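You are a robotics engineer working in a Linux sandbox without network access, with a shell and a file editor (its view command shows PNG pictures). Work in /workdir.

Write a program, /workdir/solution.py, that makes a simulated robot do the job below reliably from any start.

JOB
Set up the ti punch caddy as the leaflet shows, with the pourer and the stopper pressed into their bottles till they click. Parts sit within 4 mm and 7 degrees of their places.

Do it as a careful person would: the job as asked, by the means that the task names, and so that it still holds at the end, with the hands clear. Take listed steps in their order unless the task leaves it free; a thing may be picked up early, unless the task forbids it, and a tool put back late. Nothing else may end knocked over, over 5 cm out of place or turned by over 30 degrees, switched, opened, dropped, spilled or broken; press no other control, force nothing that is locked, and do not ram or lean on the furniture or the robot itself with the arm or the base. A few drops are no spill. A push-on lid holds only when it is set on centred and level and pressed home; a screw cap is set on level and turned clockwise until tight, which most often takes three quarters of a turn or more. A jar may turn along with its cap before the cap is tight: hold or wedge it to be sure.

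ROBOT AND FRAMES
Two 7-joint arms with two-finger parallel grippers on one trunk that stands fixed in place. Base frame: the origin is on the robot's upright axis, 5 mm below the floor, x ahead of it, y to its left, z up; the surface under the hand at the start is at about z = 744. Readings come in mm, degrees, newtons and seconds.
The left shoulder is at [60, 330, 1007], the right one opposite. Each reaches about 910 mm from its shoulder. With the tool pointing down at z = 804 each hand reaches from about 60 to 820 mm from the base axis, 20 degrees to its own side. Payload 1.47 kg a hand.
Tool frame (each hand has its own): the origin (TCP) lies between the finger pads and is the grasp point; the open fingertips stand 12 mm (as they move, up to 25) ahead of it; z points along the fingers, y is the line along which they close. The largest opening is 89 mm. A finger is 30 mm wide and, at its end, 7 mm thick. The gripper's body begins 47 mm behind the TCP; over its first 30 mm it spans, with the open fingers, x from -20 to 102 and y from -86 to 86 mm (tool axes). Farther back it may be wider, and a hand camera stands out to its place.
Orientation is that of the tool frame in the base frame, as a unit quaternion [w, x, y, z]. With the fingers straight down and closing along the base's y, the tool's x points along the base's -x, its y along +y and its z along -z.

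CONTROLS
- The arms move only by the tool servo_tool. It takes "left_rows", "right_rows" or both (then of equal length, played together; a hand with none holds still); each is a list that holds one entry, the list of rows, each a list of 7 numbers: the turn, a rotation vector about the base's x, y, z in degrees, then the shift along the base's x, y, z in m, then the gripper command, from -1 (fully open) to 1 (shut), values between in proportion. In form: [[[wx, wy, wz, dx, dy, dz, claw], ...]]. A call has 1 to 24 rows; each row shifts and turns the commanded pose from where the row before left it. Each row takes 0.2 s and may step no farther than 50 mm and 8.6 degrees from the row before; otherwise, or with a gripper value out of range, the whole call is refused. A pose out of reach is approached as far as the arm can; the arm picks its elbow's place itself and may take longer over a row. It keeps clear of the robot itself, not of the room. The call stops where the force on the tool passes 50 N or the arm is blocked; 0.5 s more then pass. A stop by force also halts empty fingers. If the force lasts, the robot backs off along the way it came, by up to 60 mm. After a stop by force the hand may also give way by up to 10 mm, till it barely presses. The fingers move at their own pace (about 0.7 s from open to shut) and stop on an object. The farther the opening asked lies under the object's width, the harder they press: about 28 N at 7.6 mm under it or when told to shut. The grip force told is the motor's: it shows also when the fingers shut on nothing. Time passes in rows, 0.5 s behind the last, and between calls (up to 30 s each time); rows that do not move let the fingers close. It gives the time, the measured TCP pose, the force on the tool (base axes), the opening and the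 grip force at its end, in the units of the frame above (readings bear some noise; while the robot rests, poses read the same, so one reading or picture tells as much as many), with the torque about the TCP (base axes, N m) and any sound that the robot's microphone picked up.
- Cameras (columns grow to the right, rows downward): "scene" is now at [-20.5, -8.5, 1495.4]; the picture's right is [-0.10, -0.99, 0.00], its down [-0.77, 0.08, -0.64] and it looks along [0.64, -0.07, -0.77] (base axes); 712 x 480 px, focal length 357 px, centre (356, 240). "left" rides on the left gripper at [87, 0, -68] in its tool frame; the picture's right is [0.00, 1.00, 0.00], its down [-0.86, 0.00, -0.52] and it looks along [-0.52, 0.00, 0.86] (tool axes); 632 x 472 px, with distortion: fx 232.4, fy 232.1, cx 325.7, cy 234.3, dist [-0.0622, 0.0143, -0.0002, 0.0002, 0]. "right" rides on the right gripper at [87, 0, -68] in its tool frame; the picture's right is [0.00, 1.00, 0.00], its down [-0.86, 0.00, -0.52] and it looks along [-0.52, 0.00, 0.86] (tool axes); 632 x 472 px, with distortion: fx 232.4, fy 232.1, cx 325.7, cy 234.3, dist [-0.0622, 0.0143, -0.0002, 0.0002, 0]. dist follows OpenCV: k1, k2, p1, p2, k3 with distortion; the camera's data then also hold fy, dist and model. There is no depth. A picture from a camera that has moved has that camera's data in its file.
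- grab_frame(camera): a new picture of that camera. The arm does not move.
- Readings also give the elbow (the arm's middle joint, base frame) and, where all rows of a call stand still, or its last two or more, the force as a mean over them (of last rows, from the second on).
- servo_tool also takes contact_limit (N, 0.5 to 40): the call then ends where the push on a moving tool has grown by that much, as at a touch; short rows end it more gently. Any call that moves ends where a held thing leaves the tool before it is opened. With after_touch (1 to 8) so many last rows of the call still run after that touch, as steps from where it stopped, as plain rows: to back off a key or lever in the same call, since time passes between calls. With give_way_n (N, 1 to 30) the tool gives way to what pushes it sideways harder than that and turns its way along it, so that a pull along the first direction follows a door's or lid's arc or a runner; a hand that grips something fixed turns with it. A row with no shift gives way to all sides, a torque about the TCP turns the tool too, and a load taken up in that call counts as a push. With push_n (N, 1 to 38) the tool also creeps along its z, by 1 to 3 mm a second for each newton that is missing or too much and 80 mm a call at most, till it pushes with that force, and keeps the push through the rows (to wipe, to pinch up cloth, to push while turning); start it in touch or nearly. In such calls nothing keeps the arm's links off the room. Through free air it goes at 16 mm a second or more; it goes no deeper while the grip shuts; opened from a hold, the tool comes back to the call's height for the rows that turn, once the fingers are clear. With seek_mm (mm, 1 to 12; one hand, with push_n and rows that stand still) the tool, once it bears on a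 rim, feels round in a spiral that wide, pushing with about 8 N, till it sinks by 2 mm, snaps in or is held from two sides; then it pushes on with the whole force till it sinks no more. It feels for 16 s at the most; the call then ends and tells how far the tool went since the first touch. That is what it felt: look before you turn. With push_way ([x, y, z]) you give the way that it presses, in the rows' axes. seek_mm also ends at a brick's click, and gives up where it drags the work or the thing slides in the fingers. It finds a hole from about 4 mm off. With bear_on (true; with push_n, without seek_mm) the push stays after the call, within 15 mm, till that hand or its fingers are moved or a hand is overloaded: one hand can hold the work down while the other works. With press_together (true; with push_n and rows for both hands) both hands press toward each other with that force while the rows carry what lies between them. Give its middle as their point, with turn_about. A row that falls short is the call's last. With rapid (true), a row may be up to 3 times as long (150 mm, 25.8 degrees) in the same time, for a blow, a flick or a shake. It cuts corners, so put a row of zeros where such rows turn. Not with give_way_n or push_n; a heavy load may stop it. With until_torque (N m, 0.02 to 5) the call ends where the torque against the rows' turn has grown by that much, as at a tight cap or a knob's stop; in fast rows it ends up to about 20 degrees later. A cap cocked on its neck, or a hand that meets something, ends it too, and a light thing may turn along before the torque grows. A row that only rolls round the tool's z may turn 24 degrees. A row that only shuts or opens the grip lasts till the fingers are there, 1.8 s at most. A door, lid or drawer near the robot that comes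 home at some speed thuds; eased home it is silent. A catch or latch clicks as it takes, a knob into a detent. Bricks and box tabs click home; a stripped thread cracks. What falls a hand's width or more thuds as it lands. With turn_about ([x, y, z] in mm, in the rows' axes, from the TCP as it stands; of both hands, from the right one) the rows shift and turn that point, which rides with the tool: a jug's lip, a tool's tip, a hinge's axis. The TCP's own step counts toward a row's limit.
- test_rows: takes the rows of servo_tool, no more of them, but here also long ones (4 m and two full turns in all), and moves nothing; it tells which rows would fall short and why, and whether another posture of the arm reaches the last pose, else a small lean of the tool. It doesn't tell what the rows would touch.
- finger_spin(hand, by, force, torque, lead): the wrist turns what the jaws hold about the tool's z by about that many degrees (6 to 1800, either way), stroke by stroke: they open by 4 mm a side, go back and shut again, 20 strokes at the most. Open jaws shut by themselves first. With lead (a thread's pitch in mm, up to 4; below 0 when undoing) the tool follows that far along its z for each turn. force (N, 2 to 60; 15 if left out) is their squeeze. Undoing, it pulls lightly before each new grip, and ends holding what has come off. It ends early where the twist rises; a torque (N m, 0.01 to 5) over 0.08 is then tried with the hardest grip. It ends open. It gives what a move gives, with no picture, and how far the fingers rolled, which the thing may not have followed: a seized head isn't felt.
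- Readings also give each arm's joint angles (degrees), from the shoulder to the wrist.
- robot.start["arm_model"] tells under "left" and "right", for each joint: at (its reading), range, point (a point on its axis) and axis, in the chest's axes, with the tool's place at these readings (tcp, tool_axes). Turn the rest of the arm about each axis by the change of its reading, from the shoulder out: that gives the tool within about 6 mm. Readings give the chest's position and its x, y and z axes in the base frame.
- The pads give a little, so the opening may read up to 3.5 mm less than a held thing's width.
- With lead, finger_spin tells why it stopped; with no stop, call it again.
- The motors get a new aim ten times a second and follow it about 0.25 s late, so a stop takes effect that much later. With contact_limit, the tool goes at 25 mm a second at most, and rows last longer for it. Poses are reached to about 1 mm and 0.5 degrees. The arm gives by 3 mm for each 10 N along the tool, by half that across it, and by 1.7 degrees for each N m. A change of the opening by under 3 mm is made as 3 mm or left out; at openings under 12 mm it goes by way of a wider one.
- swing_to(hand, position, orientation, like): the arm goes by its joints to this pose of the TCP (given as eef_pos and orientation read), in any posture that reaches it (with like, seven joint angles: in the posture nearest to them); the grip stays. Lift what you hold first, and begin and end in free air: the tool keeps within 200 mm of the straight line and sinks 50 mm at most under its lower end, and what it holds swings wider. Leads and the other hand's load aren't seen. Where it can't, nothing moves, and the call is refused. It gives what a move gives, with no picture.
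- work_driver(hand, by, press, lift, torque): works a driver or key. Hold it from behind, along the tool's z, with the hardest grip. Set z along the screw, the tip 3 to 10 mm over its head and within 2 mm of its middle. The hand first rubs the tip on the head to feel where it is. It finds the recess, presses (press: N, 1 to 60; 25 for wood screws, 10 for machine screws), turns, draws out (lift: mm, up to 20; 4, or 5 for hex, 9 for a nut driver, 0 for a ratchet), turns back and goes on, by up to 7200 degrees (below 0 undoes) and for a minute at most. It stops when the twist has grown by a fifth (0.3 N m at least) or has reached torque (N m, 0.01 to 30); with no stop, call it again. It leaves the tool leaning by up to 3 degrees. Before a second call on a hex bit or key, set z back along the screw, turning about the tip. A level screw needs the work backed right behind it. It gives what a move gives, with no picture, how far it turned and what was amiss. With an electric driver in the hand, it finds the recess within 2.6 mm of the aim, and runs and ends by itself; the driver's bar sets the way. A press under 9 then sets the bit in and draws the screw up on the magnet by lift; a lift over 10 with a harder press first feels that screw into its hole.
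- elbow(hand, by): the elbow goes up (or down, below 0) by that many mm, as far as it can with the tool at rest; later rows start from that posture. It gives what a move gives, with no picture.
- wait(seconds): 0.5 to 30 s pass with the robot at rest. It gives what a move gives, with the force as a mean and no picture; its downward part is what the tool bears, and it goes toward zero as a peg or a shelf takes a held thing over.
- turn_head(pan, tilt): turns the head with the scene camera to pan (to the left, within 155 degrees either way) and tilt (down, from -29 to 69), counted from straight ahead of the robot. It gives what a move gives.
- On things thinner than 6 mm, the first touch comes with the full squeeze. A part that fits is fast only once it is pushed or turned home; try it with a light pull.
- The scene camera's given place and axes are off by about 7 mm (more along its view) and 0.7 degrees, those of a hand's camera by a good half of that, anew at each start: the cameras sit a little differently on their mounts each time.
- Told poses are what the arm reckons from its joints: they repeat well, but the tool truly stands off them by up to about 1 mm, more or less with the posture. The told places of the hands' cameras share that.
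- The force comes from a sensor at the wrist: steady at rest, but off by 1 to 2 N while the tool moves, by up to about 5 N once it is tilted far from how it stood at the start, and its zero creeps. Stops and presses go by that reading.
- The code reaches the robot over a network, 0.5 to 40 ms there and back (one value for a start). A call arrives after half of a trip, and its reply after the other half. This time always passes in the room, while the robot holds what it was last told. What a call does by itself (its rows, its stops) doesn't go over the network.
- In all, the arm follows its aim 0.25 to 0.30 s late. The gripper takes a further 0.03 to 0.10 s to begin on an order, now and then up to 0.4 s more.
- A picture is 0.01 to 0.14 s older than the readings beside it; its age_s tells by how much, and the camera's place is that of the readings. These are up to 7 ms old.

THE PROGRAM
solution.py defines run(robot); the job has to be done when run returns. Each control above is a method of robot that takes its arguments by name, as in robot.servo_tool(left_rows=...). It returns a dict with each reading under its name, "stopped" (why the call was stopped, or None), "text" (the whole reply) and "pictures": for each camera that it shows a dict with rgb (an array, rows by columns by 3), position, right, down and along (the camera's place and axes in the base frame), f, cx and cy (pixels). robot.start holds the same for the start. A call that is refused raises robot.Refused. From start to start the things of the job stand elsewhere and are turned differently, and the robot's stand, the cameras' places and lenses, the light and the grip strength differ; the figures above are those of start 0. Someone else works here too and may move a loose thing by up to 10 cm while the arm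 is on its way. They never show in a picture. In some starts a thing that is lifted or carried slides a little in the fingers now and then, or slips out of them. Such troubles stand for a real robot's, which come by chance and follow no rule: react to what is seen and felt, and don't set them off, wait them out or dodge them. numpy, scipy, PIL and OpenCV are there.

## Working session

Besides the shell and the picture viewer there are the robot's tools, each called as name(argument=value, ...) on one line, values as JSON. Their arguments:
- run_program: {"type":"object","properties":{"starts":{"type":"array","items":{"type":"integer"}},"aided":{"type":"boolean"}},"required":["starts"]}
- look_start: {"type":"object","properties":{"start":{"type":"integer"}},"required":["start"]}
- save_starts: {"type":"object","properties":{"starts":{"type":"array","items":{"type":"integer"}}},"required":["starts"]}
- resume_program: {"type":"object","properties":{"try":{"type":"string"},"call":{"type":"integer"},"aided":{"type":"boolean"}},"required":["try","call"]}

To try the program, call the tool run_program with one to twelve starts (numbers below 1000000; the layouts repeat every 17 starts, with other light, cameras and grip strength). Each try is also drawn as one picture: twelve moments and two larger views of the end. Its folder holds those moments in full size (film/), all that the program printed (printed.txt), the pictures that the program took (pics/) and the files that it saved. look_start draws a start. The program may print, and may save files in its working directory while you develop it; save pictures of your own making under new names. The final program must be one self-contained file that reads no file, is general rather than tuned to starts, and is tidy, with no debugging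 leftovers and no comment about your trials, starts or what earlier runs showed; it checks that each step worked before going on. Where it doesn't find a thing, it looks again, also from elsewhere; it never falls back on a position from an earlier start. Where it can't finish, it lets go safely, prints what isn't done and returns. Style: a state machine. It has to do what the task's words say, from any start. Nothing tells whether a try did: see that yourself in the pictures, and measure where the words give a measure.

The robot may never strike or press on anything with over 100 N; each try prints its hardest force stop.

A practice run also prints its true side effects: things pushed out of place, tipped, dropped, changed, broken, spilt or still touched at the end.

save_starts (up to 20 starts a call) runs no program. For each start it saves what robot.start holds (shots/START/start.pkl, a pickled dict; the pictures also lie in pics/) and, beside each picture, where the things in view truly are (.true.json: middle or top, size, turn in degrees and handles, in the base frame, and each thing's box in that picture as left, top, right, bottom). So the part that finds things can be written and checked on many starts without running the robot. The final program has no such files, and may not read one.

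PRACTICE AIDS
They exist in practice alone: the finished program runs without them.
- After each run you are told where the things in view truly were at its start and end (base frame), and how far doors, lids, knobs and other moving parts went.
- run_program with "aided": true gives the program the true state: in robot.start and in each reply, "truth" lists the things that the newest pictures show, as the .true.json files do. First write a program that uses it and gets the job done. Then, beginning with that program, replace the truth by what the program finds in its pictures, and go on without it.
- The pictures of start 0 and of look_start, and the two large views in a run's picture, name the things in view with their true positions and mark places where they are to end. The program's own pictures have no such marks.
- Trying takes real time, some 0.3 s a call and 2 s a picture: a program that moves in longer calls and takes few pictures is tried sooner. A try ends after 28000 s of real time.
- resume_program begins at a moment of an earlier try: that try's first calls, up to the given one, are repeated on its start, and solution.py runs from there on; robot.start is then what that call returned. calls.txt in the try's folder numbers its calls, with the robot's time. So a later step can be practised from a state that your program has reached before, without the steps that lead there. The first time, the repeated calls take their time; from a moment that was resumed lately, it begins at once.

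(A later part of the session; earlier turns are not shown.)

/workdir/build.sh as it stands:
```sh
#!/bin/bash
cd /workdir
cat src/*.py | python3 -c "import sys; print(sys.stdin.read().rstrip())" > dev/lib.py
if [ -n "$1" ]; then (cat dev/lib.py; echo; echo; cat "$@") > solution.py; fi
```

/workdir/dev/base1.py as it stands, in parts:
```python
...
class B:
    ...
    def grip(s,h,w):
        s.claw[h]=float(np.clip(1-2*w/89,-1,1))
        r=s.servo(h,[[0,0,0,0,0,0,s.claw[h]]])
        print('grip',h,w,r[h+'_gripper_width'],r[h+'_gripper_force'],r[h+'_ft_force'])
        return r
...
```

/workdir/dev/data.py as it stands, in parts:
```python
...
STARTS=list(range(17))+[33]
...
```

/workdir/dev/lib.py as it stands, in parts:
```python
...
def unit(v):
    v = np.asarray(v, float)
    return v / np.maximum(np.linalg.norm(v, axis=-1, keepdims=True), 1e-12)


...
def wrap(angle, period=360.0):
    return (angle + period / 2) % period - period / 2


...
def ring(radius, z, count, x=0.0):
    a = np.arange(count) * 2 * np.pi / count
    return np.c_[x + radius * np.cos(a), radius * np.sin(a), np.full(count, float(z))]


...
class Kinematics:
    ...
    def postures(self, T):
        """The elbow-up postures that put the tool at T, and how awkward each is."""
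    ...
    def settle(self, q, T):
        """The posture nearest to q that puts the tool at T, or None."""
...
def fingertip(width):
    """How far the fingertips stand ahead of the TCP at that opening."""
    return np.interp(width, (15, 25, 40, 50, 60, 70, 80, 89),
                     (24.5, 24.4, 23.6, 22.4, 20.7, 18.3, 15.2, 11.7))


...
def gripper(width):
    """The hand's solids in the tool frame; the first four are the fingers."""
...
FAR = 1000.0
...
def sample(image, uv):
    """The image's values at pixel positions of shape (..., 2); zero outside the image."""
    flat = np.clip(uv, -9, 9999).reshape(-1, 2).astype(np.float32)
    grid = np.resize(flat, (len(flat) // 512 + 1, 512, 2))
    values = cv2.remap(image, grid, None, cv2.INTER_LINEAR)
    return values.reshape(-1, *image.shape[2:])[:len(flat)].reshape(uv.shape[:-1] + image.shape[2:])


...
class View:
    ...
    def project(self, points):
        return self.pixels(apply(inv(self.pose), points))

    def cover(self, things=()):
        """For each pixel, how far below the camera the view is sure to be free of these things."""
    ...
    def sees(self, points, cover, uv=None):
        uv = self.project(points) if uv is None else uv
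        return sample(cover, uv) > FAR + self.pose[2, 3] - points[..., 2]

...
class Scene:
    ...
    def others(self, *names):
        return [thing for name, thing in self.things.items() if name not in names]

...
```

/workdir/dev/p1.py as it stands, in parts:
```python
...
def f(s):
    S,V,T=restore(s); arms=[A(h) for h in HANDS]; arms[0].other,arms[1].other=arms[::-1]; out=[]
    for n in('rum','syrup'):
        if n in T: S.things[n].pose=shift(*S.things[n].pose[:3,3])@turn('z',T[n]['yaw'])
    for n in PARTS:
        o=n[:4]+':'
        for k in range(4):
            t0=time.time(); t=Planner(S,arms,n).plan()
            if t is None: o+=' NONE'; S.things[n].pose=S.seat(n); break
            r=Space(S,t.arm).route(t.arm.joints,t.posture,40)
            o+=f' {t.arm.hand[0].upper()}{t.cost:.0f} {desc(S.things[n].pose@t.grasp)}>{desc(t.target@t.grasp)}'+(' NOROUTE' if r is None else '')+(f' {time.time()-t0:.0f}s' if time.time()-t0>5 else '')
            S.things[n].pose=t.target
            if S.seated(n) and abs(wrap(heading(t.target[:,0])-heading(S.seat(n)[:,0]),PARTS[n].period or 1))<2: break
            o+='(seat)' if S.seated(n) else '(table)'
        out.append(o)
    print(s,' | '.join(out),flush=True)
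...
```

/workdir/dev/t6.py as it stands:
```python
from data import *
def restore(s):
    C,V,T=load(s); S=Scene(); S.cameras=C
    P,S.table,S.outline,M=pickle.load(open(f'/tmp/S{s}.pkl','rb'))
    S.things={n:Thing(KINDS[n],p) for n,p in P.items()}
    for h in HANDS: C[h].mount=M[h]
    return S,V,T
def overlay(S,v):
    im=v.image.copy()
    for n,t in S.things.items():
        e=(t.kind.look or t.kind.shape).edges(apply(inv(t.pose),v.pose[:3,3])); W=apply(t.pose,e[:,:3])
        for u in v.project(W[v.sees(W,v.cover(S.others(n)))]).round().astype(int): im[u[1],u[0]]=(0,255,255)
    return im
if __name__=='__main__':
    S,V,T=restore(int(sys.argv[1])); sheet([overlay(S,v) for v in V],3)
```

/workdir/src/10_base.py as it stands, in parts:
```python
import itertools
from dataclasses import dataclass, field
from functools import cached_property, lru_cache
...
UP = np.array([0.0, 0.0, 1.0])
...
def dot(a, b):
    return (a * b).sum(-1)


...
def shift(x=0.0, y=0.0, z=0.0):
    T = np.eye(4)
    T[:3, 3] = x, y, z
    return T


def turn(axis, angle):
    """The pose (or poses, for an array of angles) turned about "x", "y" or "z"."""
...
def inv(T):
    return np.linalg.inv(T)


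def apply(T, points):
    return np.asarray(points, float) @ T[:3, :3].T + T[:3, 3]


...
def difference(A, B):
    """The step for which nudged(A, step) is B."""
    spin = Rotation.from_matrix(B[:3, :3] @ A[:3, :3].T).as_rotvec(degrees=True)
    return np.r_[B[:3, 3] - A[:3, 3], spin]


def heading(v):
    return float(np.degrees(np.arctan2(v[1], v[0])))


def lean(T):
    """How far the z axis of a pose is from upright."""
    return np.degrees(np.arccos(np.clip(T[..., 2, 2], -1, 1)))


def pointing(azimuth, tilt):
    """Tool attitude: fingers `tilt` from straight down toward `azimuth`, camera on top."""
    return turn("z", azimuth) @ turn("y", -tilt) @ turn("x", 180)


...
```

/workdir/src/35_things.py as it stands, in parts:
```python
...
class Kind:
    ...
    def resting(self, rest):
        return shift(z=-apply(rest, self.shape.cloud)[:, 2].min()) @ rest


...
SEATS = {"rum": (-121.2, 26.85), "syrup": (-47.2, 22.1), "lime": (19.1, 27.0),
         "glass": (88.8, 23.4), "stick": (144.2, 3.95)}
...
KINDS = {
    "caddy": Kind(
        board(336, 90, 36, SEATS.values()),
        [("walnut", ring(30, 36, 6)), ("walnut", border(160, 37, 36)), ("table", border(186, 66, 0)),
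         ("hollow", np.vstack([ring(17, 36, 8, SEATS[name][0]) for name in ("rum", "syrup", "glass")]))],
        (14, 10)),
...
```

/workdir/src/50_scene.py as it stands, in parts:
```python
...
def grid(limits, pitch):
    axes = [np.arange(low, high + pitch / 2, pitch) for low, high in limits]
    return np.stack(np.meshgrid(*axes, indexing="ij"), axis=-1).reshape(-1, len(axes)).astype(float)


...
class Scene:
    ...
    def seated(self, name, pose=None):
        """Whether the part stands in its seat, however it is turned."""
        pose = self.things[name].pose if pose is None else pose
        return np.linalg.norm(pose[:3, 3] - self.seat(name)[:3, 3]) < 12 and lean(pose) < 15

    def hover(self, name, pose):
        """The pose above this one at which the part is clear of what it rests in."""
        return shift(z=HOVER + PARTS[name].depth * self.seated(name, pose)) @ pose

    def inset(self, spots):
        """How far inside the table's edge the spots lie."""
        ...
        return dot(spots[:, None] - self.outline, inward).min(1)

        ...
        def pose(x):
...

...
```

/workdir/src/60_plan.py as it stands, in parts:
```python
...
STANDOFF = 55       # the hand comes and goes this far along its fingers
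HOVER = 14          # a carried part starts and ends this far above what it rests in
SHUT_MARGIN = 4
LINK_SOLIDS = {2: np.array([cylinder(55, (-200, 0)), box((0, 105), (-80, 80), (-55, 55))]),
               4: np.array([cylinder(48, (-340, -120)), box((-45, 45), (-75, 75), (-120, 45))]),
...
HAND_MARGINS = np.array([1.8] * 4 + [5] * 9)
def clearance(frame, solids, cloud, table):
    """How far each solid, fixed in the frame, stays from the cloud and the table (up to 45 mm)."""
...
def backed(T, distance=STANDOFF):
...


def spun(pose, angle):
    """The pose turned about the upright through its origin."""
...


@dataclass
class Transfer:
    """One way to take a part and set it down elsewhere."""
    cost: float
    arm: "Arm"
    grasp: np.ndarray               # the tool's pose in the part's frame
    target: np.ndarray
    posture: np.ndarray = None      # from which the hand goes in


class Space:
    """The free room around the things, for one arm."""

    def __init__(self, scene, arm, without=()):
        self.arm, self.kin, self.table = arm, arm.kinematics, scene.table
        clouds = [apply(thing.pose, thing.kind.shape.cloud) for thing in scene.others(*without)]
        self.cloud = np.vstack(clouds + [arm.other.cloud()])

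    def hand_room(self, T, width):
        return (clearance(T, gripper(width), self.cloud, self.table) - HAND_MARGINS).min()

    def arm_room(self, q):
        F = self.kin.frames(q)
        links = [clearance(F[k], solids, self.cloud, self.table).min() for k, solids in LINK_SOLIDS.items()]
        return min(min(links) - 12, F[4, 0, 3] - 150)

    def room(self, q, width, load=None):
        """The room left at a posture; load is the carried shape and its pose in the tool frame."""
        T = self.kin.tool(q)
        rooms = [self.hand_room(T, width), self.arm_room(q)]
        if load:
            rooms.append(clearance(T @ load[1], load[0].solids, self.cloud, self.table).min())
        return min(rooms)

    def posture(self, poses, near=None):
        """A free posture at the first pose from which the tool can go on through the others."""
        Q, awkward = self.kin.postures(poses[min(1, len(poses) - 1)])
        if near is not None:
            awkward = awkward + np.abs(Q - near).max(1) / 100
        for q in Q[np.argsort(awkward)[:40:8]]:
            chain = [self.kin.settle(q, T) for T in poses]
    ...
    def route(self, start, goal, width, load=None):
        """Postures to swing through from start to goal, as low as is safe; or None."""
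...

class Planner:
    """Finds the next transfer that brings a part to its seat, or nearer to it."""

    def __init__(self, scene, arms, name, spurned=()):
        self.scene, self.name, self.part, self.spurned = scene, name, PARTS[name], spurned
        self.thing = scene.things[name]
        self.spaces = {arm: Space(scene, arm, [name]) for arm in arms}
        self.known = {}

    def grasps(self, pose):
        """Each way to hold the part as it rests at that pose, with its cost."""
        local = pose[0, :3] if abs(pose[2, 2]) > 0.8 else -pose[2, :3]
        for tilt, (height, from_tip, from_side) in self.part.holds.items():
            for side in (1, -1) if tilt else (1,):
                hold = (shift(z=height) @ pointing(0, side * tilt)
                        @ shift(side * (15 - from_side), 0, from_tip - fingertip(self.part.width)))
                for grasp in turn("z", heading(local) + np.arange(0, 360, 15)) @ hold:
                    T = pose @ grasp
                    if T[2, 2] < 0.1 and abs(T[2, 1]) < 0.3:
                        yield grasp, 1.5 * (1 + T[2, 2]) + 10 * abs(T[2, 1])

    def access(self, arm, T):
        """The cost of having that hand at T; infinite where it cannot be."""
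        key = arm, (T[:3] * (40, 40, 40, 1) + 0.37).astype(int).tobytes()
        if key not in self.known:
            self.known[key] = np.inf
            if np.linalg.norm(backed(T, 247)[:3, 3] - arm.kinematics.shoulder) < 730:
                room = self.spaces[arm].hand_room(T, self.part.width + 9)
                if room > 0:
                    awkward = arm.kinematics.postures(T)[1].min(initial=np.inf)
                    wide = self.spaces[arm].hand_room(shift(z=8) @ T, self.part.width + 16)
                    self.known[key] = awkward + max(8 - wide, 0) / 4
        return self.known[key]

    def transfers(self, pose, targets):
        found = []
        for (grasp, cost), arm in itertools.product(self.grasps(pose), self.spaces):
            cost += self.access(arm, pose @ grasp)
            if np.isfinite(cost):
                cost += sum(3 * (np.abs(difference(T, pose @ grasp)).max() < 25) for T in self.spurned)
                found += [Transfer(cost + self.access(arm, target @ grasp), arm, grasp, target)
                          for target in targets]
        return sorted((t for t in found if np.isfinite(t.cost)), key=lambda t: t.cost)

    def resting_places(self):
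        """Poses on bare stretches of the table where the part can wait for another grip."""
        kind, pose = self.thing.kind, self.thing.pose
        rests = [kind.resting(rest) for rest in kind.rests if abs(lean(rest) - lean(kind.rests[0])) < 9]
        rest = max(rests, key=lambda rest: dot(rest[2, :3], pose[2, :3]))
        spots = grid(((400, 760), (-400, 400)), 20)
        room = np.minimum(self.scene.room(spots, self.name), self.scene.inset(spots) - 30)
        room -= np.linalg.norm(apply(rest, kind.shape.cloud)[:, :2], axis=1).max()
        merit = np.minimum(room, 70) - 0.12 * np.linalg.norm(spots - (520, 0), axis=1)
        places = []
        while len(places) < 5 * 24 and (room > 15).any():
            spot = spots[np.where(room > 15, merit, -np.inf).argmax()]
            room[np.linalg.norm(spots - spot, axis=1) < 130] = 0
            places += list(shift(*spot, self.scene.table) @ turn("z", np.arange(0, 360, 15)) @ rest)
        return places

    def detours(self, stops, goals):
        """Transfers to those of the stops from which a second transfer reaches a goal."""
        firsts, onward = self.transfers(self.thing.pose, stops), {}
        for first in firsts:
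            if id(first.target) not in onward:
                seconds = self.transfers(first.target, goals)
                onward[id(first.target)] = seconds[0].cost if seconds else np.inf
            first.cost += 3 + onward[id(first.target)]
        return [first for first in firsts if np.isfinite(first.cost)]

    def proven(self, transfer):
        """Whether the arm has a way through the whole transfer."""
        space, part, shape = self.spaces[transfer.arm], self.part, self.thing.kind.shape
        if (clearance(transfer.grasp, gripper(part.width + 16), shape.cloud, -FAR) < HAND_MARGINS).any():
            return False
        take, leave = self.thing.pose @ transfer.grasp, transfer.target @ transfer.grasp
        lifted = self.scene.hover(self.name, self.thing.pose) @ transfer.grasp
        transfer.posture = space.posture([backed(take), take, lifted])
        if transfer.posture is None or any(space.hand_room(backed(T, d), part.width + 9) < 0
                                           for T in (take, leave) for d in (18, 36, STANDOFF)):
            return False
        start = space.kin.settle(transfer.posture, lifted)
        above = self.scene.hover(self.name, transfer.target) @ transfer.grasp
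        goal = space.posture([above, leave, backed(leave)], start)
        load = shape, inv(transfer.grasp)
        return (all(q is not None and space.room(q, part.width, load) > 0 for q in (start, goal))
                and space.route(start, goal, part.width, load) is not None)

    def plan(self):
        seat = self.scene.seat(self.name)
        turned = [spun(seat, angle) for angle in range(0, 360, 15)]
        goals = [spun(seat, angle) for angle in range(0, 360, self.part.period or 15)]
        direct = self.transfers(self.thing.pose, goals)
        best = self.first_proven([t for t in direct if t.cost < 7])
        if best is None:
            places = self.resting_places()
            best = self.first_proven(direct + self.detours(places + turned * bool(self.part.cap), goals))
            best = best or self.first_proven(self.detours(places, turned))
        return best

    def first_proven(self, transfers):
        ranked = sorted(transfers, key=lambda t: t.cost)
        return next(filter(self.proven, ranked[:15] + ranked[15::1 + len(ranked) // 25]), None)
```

View /tmp/a.png

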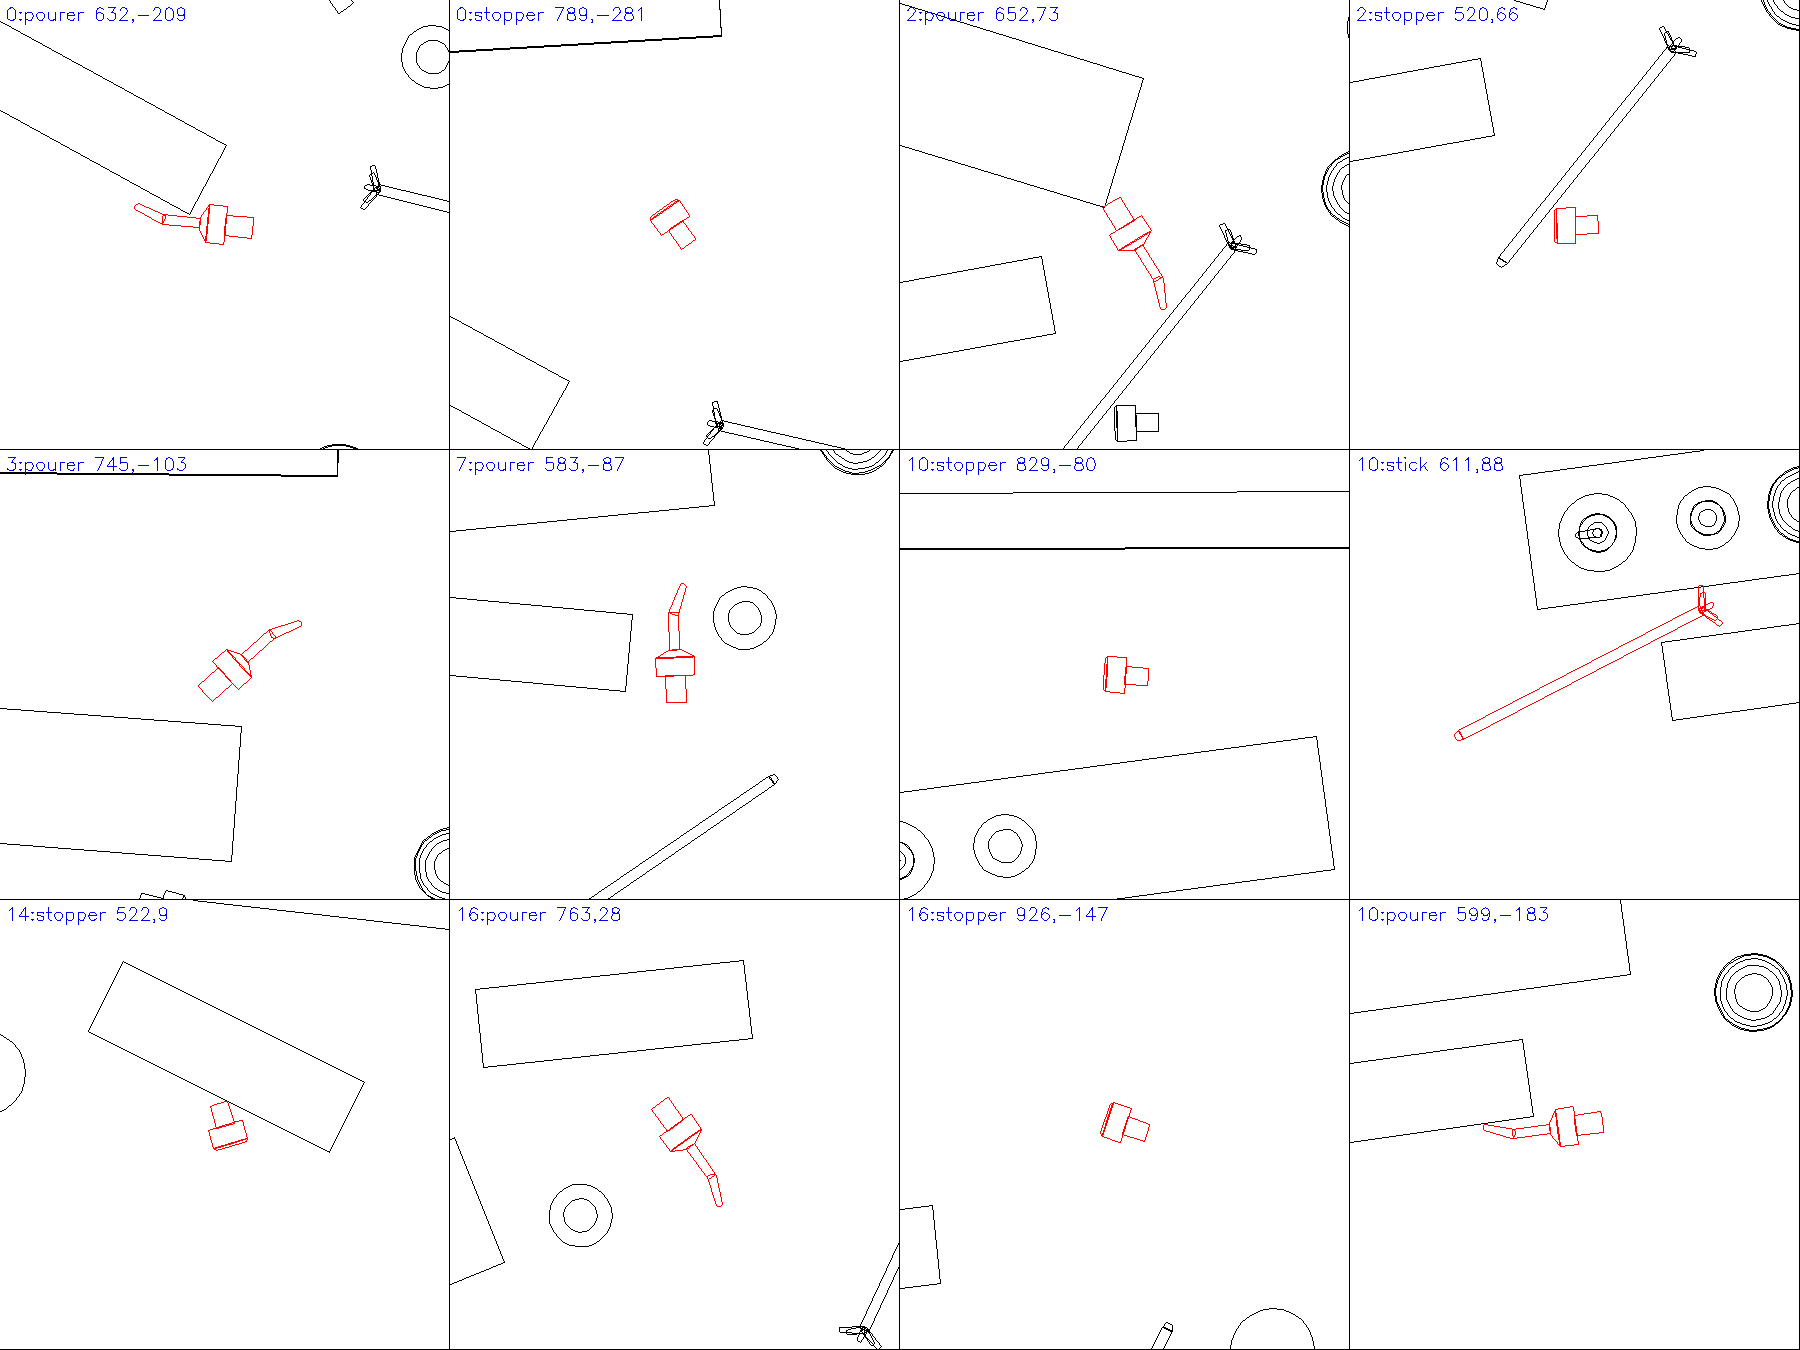

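```bash
cd /workdir && python3 - <<'E'
s=open('/workdir/src/35_things.py').read()
s=s[:s.index('@dataclass\nclass Part')]+'''@dataclass
class Part:
    """Where a part belongs, and how it can be held.

    A hold is the tool's tilt from the part's axis, a height on that axis, and how far that point
    lies from the fingertips and from the pads' lower side. A pinch only serves to move a lying
    part to a better spot: it is a height on the axis, the width there, and the jaws' skew.
    """
    base: str                       # the thing that takes it
    seat: np.ndarray                # its pose in that thing's frame
    depth: float                    # how far it goes in
    period: int                     # the turn after which it looks the same; 0 if it is round
    width: float                    # at a hold
    holds: list
    pinches: tuple = ()
    cap: float = 0                  # the height at which it is pressed home, if it has to be


def neck_holds(top):
    return [(tilt, top - 11, 13, 15) for tilt in range(0, 76, 15)]


def collar_holds(z):
    return [(90, z, 9, 8), (75, z, 6.5, 17), (60, z, 6, 22), (45, z, 6, 23), (25, z, 4, 10), (0, z, 5, 15)]


PARTS = {
    "rum": Part("caddy", shift(SEATS["rum"][0], 0, 14), 24, 360, 24.8, neck_holds(170)),
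    "pourer": Part("rum", shift(z=170), 18, 360, 25.6, collar_holds(6),
                   [(6, 25.6, 0), (6, 28, 25), (-10, 13.8, 0), (30, 6.4, 0)], 15),
    "syrup": Part("caddy", shift(SEATS["syrup"][0], 0, 14), 24, 360, 22.4, neck_holds(125)),
    "stopper": Part("syrup", shift(z=125), 15, 0, 23.6, collar_holds(7),
                    [(8, 23.6, 0), (0, 29, 90), (-9, 12, 0), (7, 27, 30), (7, 26.5, 45), (-4, 33, 60)], 14),
    "lime": Part("caddy", shift(SEATS["lime"][0], 0, 34), 4, 0, 51,
                 [(0, 8, 3, 15), (15, 9, 3, 8), (30, 10, 4, 6), (45, 11, 5, 5), (60, 10, 6, 4)]),
    "glass": Part("caddy", shift(SEATS["glass"][0], 0, 14), 24, 0, 56,
                  [(tilt, 68, 16, 15) for tilt in range(0, 61, 15)]),
    "stick": Part("caddy", shift(SEATS["stick"][0], 0, 8), 30, 72, 7,
                  [(90, 125, 6.5, 15), (90, 100, 5, 15), (75, 145, 5.5, 19), (60, 150, 5.5, 23)],
                  [(150, 7, 0), (110, 7, 0), (70, 7, 0)]),
}


'''
open('/workdir/src/35_things.py','w').write(s)
s=open('/workdir/src/50_scene.py').read()
s=s.replace('''        return shift(z=HOVER + PARTS[name].depth * self.seated(name, pose)) @ pose''','''        rise = PARTS[name].depth if self.seated(name, pose) else 35 * (lean(pose) > 45)
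        return shift(z=HOVER + rise) @ pose''').replace('clear of what it rests in."""','clear of what it stands in or lies against."""')
open('/workdir/src/50_scene.py','w').write(s)
s=open('/workdir/src/60_plan.py').read()
s=s.replace(s[s.index('@dataclass\nclass Transfer'):s.index('class Space')],'''@dataclass
class Transfer:
    """One way to take a part and set it down elsewhere."""
    cost: float
    name: str
    arm: "Arm"
    grasp: np.ndarray               # the tool's pose in the part's frame
    width: float
    target: np.ndarray = None
    posture: np.ndarray = None      # from which the hand goes in


''').replace('SHUT_MARGIN = 4\n','PLAY = 8           # the least by which the jaws open wider than what they take\n')
s=s[:s.index('class Planner')]+'''class Planner:
    """Finds the next transfer that brings a part to its seat, or nearer to it."""

    def __init__(self, scene, arms, name, spurned=(), without=()):
        self.scene, self.name, self.part, self.spurned = scene, name, PARTS[name], spurned
        self.pose, self.kind = scene.things[name].pose, KINDS[name]
        self.spaces = {arm: Space(scene, arm, [name, *without]) for arm in arms}
        self.known = {}

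    def holds(self, pose):
        """Each way to hold the part as it rests at that pose: cost, grasp and width."""
        local = pose[0, :3] if abs(pose[2, 2]) > 0.8 else -pose[2, :3]
        spins = turn("z", heading(local) + np.arange(0, 360, 15))
        for tilt, height, from_tip, from_side in self.part.holds:
            for side in (1, -1) if tilt else (1,):
                grasps = (spins @ shift(z=height) @ pointing(0, side * tilt)
                          @ shift(side * (15 - from_side), 0, from_tip - fingertip(self.part.width)))
                for grasp, (_, roll, rise) in zip(grasps, (pose @ grasps)[:, 2, :3]):
                    if rise < 0.1 and abs(roll) < 0.3:
                        yield 1.5 * (1 + rise) + 10 * abs(roll), grasp, self.part.width

    def pinches(self):
        pads = (8, 0), (6, 8), (6, -8), (3.5, 0), (4, 11.5), (4, -11.5)
        for (height, width, skew), flip, tilt, (from_tip, aside) in itertools.product(
                self.part.pinches, (0, 180), range(-30, 61, 15), pads):
            for azimuth in {heading(self.pose[:, 2]) + flip + side * skew for side in (1, -1)}:
                grasp = (inv(self.pose) @ shift(*apply(self.pose, height * UP)) @ pointing(azimuth, tilt)
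                         @ shift(aside, 0, from_tip - fingertip(width)))
                if self.fits(grasp, width):
                    yield 3 - from_tip / 4 + abs(aside) / 12 + bool(skew % 90), grasp, width

    def fits(self, grasp, width):
        return (clearance(grasp, gripper(width + PLAY), self.kind.shape.cloud, -FAR) > HAND_MARGINS).all()

    def access(self, arm, T, width):
        """The cost of having that hand at T; infinite where it cannot be."""
        key = arm, width, (T[:3] * (40, 40, 40, 1) + 0.37).astype(int).tobytes()
        if key not in self.known:
            space, self.known[key] = self.spaces[arm], np.inf
            near = np.linalg.norm(backed(T, 247)[:3, 3] - arm.kinematics.shoulder) < 730
            if near and space.hand_room(T, width + PLAY) > 0:
                cramped = max(8 - space.hand_room(shift(z=8) @ T, width + 2 * PLAY), 0) / 4
                self.known[key] = arm.kinematics.postures(T)[1].min(initial=np.inf) + cramped
        return self.known[key]

    def takes(self, pose, grips):
        """The grips that a hand can get on the part at that pose, cheapest first."""
        return cheapest(Transfer(cost + self.access(arm, pose @ grasp, width), self.name, arm, grasp, width)
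                        for (cost, grasp, width), arm in itertools.product(grips, self.spaces))

    def first_takes(self, rough):
        takes = self.takes(self.pose, [*self.holds(self.pose),
                                       *(self.pinches() if rough and abs(self.pose[2, 2]) < 0.5 else ())])
        for take, T in itertools.product(takes, self.spurned):
            take.cost += 2 * (np.abs(difference(T, self.pose @ take.grasp)).max() < 12)
        return cheapest(takes)

    def transfers(self, takes, targets, extra=0):
        return cheapest(replace(t, target=target, cost=t.cost + extra + self.access(t.arm, target @ t.grasp, t.width))
                        for t in takes for target in targets)

    def resting_places(self):
        """Poses on bare stretches of the table where the part can wait for another grip."""
        rests = [rest for rest in self.kind.rests if abs(lean(rest) - lean(self.kind.rests[0])) < 9]
        rest = self.kind.resting(max(rests, key=lambda rest: dot(rest[2, :3], self.pose[2, :3])))
        spots = grid(((400, 760), (-400, 400)), 20)
        room = np.minimum(self.scene.room(spots, self.name), self.scene.inset(spots) - 30)
        room -= np.linalg.norm(apply(rest, self.kind.shape.cloud)[:, :2], axis=1).max()
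        merit = np.minimum(room, 70) - 0.12 * np.linalg.norm(spots - (520, 0), axis=1)
        places = []
        while len(places) < 5 * 24 and (room > 15).any():
            spot = spots[np.where(room > 15, merit, -np.inf).argmax()]
            room[np.linalg.norm(spots - spot, axis=1) < 130] = 0
            places += list(shift(*spot, self.scene.table) @ turn("z", np.arange(0, 360, 15)) @ rest)
        return places

    def detours(self, takes, stops, goals):
        """Transfers to those of the stops from which a second transfer reaches a goal."""
        seconds = [(self.transfers(self.takes(stop, self.holds(stop))[:60], goals), stop) for stop in stops]
        found = []
        for second, stop in sorted(((s[0], stop) for s, stop in seconds if s), key=lambda e: e[0].cost):
            if len(found) < 40 or second.cost + takes[0].cost + 3 < found[0].cost:
                found = cheapest(found + self.transfers(takes[:60], [stop], second.cost + 3)[:3])
        return found

    def proven(self, transfer):
        """Whether the arm has a way through the whole transfer."""
        space, grasp, width = self.spaces[transfer.arm], transfer.grasp, transfer.width
        take, leave = self.pose @ grasp, transfer.target @ grasp
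        if not self.fits(grasp, width) or any(space.hand_room(backed(T, d), width + PLAY) < 0
                                              for T in (take, leave) for d in (18, 36, STANDOFF)):
            return False
        lifted, above = (self.scene.hover(self.name, pose) @ grasp for pose in (self.pose, transfer.target))
        transfer.posture = space.posture([backed(take), take, lifted])
        start = None if transfer.posture is None else space.kin.settle(transfer.posture, lifted)
        goal, load = space.posture([above, leave, backed(leave)], start), (self.kind.shape, inv(grasp))
        return (all(q is not None and space.room(q, width, load) > 0 for q in (start, goal))
                and space.route(start, goal, width, load) is not None)

    def first_proven(self, ranked):
        return next(filter(self.proven, ranked[:15] + ranked[15::1 + len(ranked) // 25]), None)

    def toward_seat(self):
        seat = self.scene.seat(self.name)
        turned = [spun(seat, angle) for angle in range(0, 360, 15)]
        goals = [spun(seat, angle) for angle in range(0, 360, self.part.period or 15)]
        direct = self.transfers(self.first_takes(rough=False), goals)
        best = self.first_proven([t for t in direct if t.cost < 7])
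        takes = [] if best else self.first_takes(rough=True)
        if takes:
            places = self.resting_places()
            twists = turned if self.part.period and lean(self.kind.rests[0]) > 45 else []
            if self.scene.seated(self.name) and twists:
                places = []
            best = (self.first_proven(cheapest(direct + self.detours(takes, places + twists, goals)))
                    or self.first_proven(self.detours(takes, places, turned)))
        return best

    def aside(self):
        """A transfer that takes the part out of another's way."""
        places = [T for T in self.resting_places() if np.linalg.norm(T[:2, 3] - self.pose[:2, 3]) > 120]
        return self.first_proven(self.transfers(self.first_takes(rough=True)[:30], places))


def cheapest(transfers):
    return sorted((t for t in transfers if np.isfinite(t.cost)), key=lambda t: t.cost)


def plan(scene, arms, name, spurned):
    """The next transfer for the part; where it is hemmed in, one for the loose part in its way."""
    transfer = Planner(scene, arms, name, spurned).toward_seat()
    for other in PARTS:
        if transfer is None and other != name and not scene.seated(other):
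            if Planner(scene, arms, name, without=[other]).toward_seat():
                transfer = Planner(scene, arms, other, spurned).aside()
    return transfer


'''
open('/workdir/src/60_plan.py','w').write(s)
s=open('/workdir/dev/p1.py').read()
s=s.replace('Planner(S,arms,n).plan()','plan(S,arms,n,())').replace("            r=Space(","            if t.name!=n: o+=' MOVE '+t.name; S.things[t.name].pose=t.target; continue\n            r=Space(").replace("{t.cost:.0f} ","{t.cost:.0f}{'' if t.width==PARTS[n].width else f'w{t.width}'} ".replace("'",'"').replace('f"w{t.width}"','"w"+str(t.width)'))
open('/workdir/dev/p1.py','w').write(s)
E
sed -i 's/import dataclass, field/import dataclass, replace/' src/10_base.py; ./build.sh; cd dev; time OMP_NUM_THREADS=1 python3 p1.py
```

```text
1 rum: L0 15/15>-5/15 | pour: L1 139/0>-48/90 | syru: L4 -15/45>-34/45(table) L1 60/0>-50/0 | stop: L0 56/0>-35/90 | lime: L0 150/-15>-92/-15 | glas: L0 -0/0>13/0 | stic: L2 -12/3>-44/90
2 rum: L0 45/15>-33/15 | pour: L4 31/0>75/-90(seat) L0 -15/25>15/25 | syru: L1 -0/45>-4/45 | stop: R6w12 -89/-15>165/-15(table) L0 -15/0>28/90 | lime: L1 -30/30>40/30 | glas: L0 15/0>-12/0 | stic: L0 141/-12>-35/75
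0 rum: L1 30/-15>-136/-15 | pour: R7w13.8 85/0>120/0(table) L3 -60/0>100/-90(seat) L0 -15/25>15/25 | syru: R3 -30/0>65/0(table) L0 -60/15>38/15 | stop: R5 35/15>60/15(table) L0 -120/-15>-7/75 | lime: R1 30/30>71/30 | glas: L0 -30/0>-18/0 | stic: R0 -103/-12>62/75
4 rum: L0 90/-15>-104/-15 | pour: L7 -69/45>71/-45(seat) L0 15/0>75/0 | syru: R1 15/45>24/45 | stop: R2 55/0>-6/90 | lime: L1 90/-15>66/-15 | glas: L0 -0/15>-22/15 | stic: L0 87/-12>-9/75
3 rum: L0 -60/0>52/0 | pour: R7w6.4 -48/-15>-2/-105(seat) L0 -60/0>60/0 | syru: R0 30/15>35/15 | stop: L3 -105/0>26/90 | lime: R0 15/30>47/30 | glas: L0 -15/15>-32/15 | stic: L1 11/-12>-22/75 NOROUTE
6 rum: L0 -15/15>-48/15 | pour: L4 -33/0>62/-90(seat) L0 0/0>60/0 | syru: R0 15/0>54/0 | stop: R0 -38/0>15/90 | lime: R0 -135/-15>123/-15 | glas: L0 -0/15>-36/15 | stic: R1 -70/3>54/90
5 rum: L4 -15/30>-64/30(table) L0 -0/15>-80/15 | pour: R3 9/0>42/90(seat) L0 -45/25>30/25 | syru: R1 -60/30>51/30 | stop: R1 147/-15>40/75 | lime: R0 45/30>58/30 | glas: L0 -0/15>-30/15 | stic: R1 -22/-12>49/75
7 rum: L0 15/0>-43/0 | pour: R6w13.8 2/15>0/15(table) R3 -0/0>37/90(seat) L0 -15/0>75/0 | syru: R1 90/30>28/30 | stop: L1 -4/0>-10/90 | lime: R0 15/30>65/30 | glas: L0 -0/15>-34/15 | stic: R1 -55/-12>-13/75
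8 rum: L1 45/30>-77/30 | pour: R3 2/0>-15/0(table) L1 165/-15>-49/75 | syru: L1 45/15>-47/15 | stop: R0 -20/0>9/90 | lime: L0 -45/30>-48/30 | glas: L0 0/0>-13/0 | stic: L1 -112/-12>27/75
9 rum: L1 -30/30>29/30 | pour: L6 14/0>40/90(seat) L0 -60/25>15/25 | syru: R0 60/15>27/15 | stop: L1 78/-15>-22/75 | lime: R0 0/30>56/30 | glas: L0 -15/45>-30/45 | stic: R0 100/3>-25/90
11 rum: R0 90/15>-19/15 | pour: L1 -1/0>-61/-90 | syru: R3 -30/0>88/0(table) L0 -60/15>-33/15 | stop: R0 -11/0>-3/90 | lime: L0 165/-15>-111/-15 | glas: L0 -60/0>-5/0 | stic: R1 -87/-27>15/60
10 rum: L1 -180/-15>59/-15 | pour: R5 -82/-30>40/60(seat) L1 -60/25>30/25 | syru: R4 -45/15>99/15(table) R0 30/15>68/15 | stop: R6w29 -4/30>15/30(table) R0 105/0>23/90 | lime: R0 -180/-15>95/-15 | glas: R0 45/15>23/15 | stic: L5 -63/0>15/0(table) L1 -165/-27>-10/60
12 rum: L0 45/0>-55/0 | pour: R3 -1/0>56/90(seat) L0 0/0>75/0 | syru: L3 -15/30>-48/30(table) L0 -165/-15>114/-15 | stop: L1 67/-15>-6/75 NOROUTE | lime: R0 15/30>60/30 | glas: L0 -165/-15>-142/-15 | stic: L0 -153/-12>-9/75
13 rum: L0 120/-15>-84/-15 | pour: L4 19/0>73/-90(seat) L0 -15/25>30/25 | syru: L0 30/0>-68/0 | stop: R3 64/0>-15/0(table) L0 -15/0>-19/90 | lime: L0 -180/-15>101/-15 | glas: L0 -30/0>-20/0 | stic: L1 29/-12>-22/75
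15 rum: R0 15/15>39/15 | pour: R4 18/0>79/-90(seat) R0 15/25>30/25 | syru: R1 -90/0>96/0 | stop: R1 -25/-15>17/75 | lime: R0 15/30>23/30 | glas: L0 -15/45>-40/45 | stic: R0 132/-12>26/75
14 rum: R4 -0/30>56/30(table) L0 -75/15>24/15 | pour: L4 -45/0>-4/90(seat) L1 -90/25>30/25 | syru: R0 -45/15>44/15 | stop: R7w26.5 151/-30>-120/-30 5s(table) L0 -75/0>9/90 | lime: R0 -15/30>48/30 | glas: R0 45/0>16/0 | stic: R0 152/-12>48/75
16 rum: L0 -45/0>19/0 | pour: MOVE syrup L4 36/30>114/-60(seat) L0 -0/25>30/25 | syru: R3 60/0>15/0 18s(table) L0 -0/0>-38/0 | stop: NONE | lime: L1 0/30>79/30 | glas: R1 -0/45>74/45 | stic: R1 -25/12>76/-75
real	2m7.523s
user	3m30.708s
sys	0m0.239s
```

```bash
cd /workdir/dev && cat > t8.py <<'E'
from t6 import *
def read(S,name,views,mix,wv,base):
    t=S.things[name]; r,lo,hi=t.kind.label
    hs=np.r_[lo-7,lo-4,np.linspace(lo+4,hi-4,8)]
    P=apply(t.pose,np.stack([ring(r,z,180) for z in hs])); N=ring(1,0,180)@t.pose[:3,:3].T
    score=np.zeros(180)
    for v in views:
        uv=v.project(P); seen=v.sees(P,v.cover(S.others(name)),uv)
        to=unit(v.pose[:3,3]-P[5]); w=np.clip(dot(unit(to*(1,1,0)),N)*2-.9,0,1)*np.hypot(to[:,0],to[:,1])
        L=sample(np.log(v.image+10)@np.float32(mix),uv)
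        foot=(np.clip(L[2:4].mean(0)-L[:2].mean(0),0,.4)-base)*w*seen[:4].all(0)
        rise=(np.clip(np.roll(L,-2,1)-np.roll(L,2,1),-.4,.4)*seen)[2:].mean(0)*w
        score+=sum(np.roll(foot,k) for k in range(-36,37))+wv*(np.roll(rise,36)-np.roll(rise,-36))
    k=score.argmax(); far=abs(wrap(2*(np.arange(180)-k)))>14
    return heading(t.pose[:,0])+2*k+90, score[k]-score[far].max()
D=[restore(s) for s in STARTS]
for n,mix in(('rum',(.5,0,.5)),('rum',(.33,.33,.33)),('syrup',(.5,.5,0)),('syrup',(.33,.33,.33)),('syrup',(.5,1,-.5))):
  for wv,base in((15,.18),(30,.18)):
    o=[]
    for S,V,T in D:
        if n in T: y,m=read(S,n,V,mix,wv,base); o.append(f"{wrap(y-T[n]['yaw']):.0f}({m:.0f})")
    print(n,mix,wv,' '.join(o))
E
python3 t8.py
```

```text
rum (0.5, 0, 0.5) 15 2(9) 0(2) 2(3) -45(0) -2(5) 1(14) 2(10) 2(4) 1(8) 0(2) 3(1) -1(1) 3(7) 1(9) -3(6) 0(1) 0(8) -1(6)
rum (0.5, 0, 0.5) 30 2(16) 0(2) 2(5) -71(1) -2(7) 1(23) 2(18) 2(8) 1(15) 0(4) 3(1) -1(1) 3(13) 1(16) -3(9) 0(2) 0(14) -1(11)
rum (0.33, 0.33, 0.33) 15 2(9) 0(2) 2(3) -41(0) -2(5) 1(13) 2(10) 2(4) 1(8) 0(2) 3(1) -1(1) 3(7) 1(9) -3(5) 0(1) 0(7) -1(6)
rum (0.33, 0.33, 0.33) 30 2(17) 0(2) 2(5) -71(0) -2(7) 1(21) 2(17) 2(8) 1(14) 0(4) 3(1) -1(1) 3(13) 1(16) -3(8) 0(2) 0(13) -1(11)
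syrup (0.5, 0.5, 0) 15 6(4) 1(15) -2(17) -1(4) -2(12) 0(9) -2(5) 104(0) -2(0) 2(2) 4(3) -1(10) 6(5) 76(1) 10(0) 5(1) 1(3) 0(3)
syrup (0.5, 0.5, 0) 30 6(8) 1(27) -0(31) -1(8) -2(20) 0(17) -2(9) 108(1) -4(1) 2(4) 4(7) -1(18) 6(9) 80(1) 8(0) 9(2) 1(5) 0(5)
syrup (0.33, 0.33, 0.33) 15 4(4) 1(13) -0(16) -1(3) -2(10) -2(9) 0(2) 104(0) 44(0) 142(1) 2(2) -1(9) 6(3) 76(1) -70(0) 3(1) 1(2) 0(2)
syrup (0.33, 0.33, 0.33) 30 6(7) 1(25) -0(29) -1(5) -2(18) -2(15) -2(3) 108(1) 44(0) 2(0) 4(4) -1(16) 6(5) 78(2) -70(1) 9(0) 1(4) 0(4)
syrup (0.5, 1, -0.5) 15 6(5) 1(16) -2(18) -1(6) -2(13) 0(10) -2(7) 18(0) -4(0) 0(4) 4(5) -1(11) 6(7) 10(0) 6(0) 9(1) 1(3) 0(4)
syrup (0.5, 1, -0.5) 30 6(8) 1(29) -0(31) -1(10) -2(23) 0(18) -2(12) 108(0) -4(1) 0(8) 6(8) -1(19) 4(12) -82(0) 6(1) 9(3) 1(6) 0(7)
```

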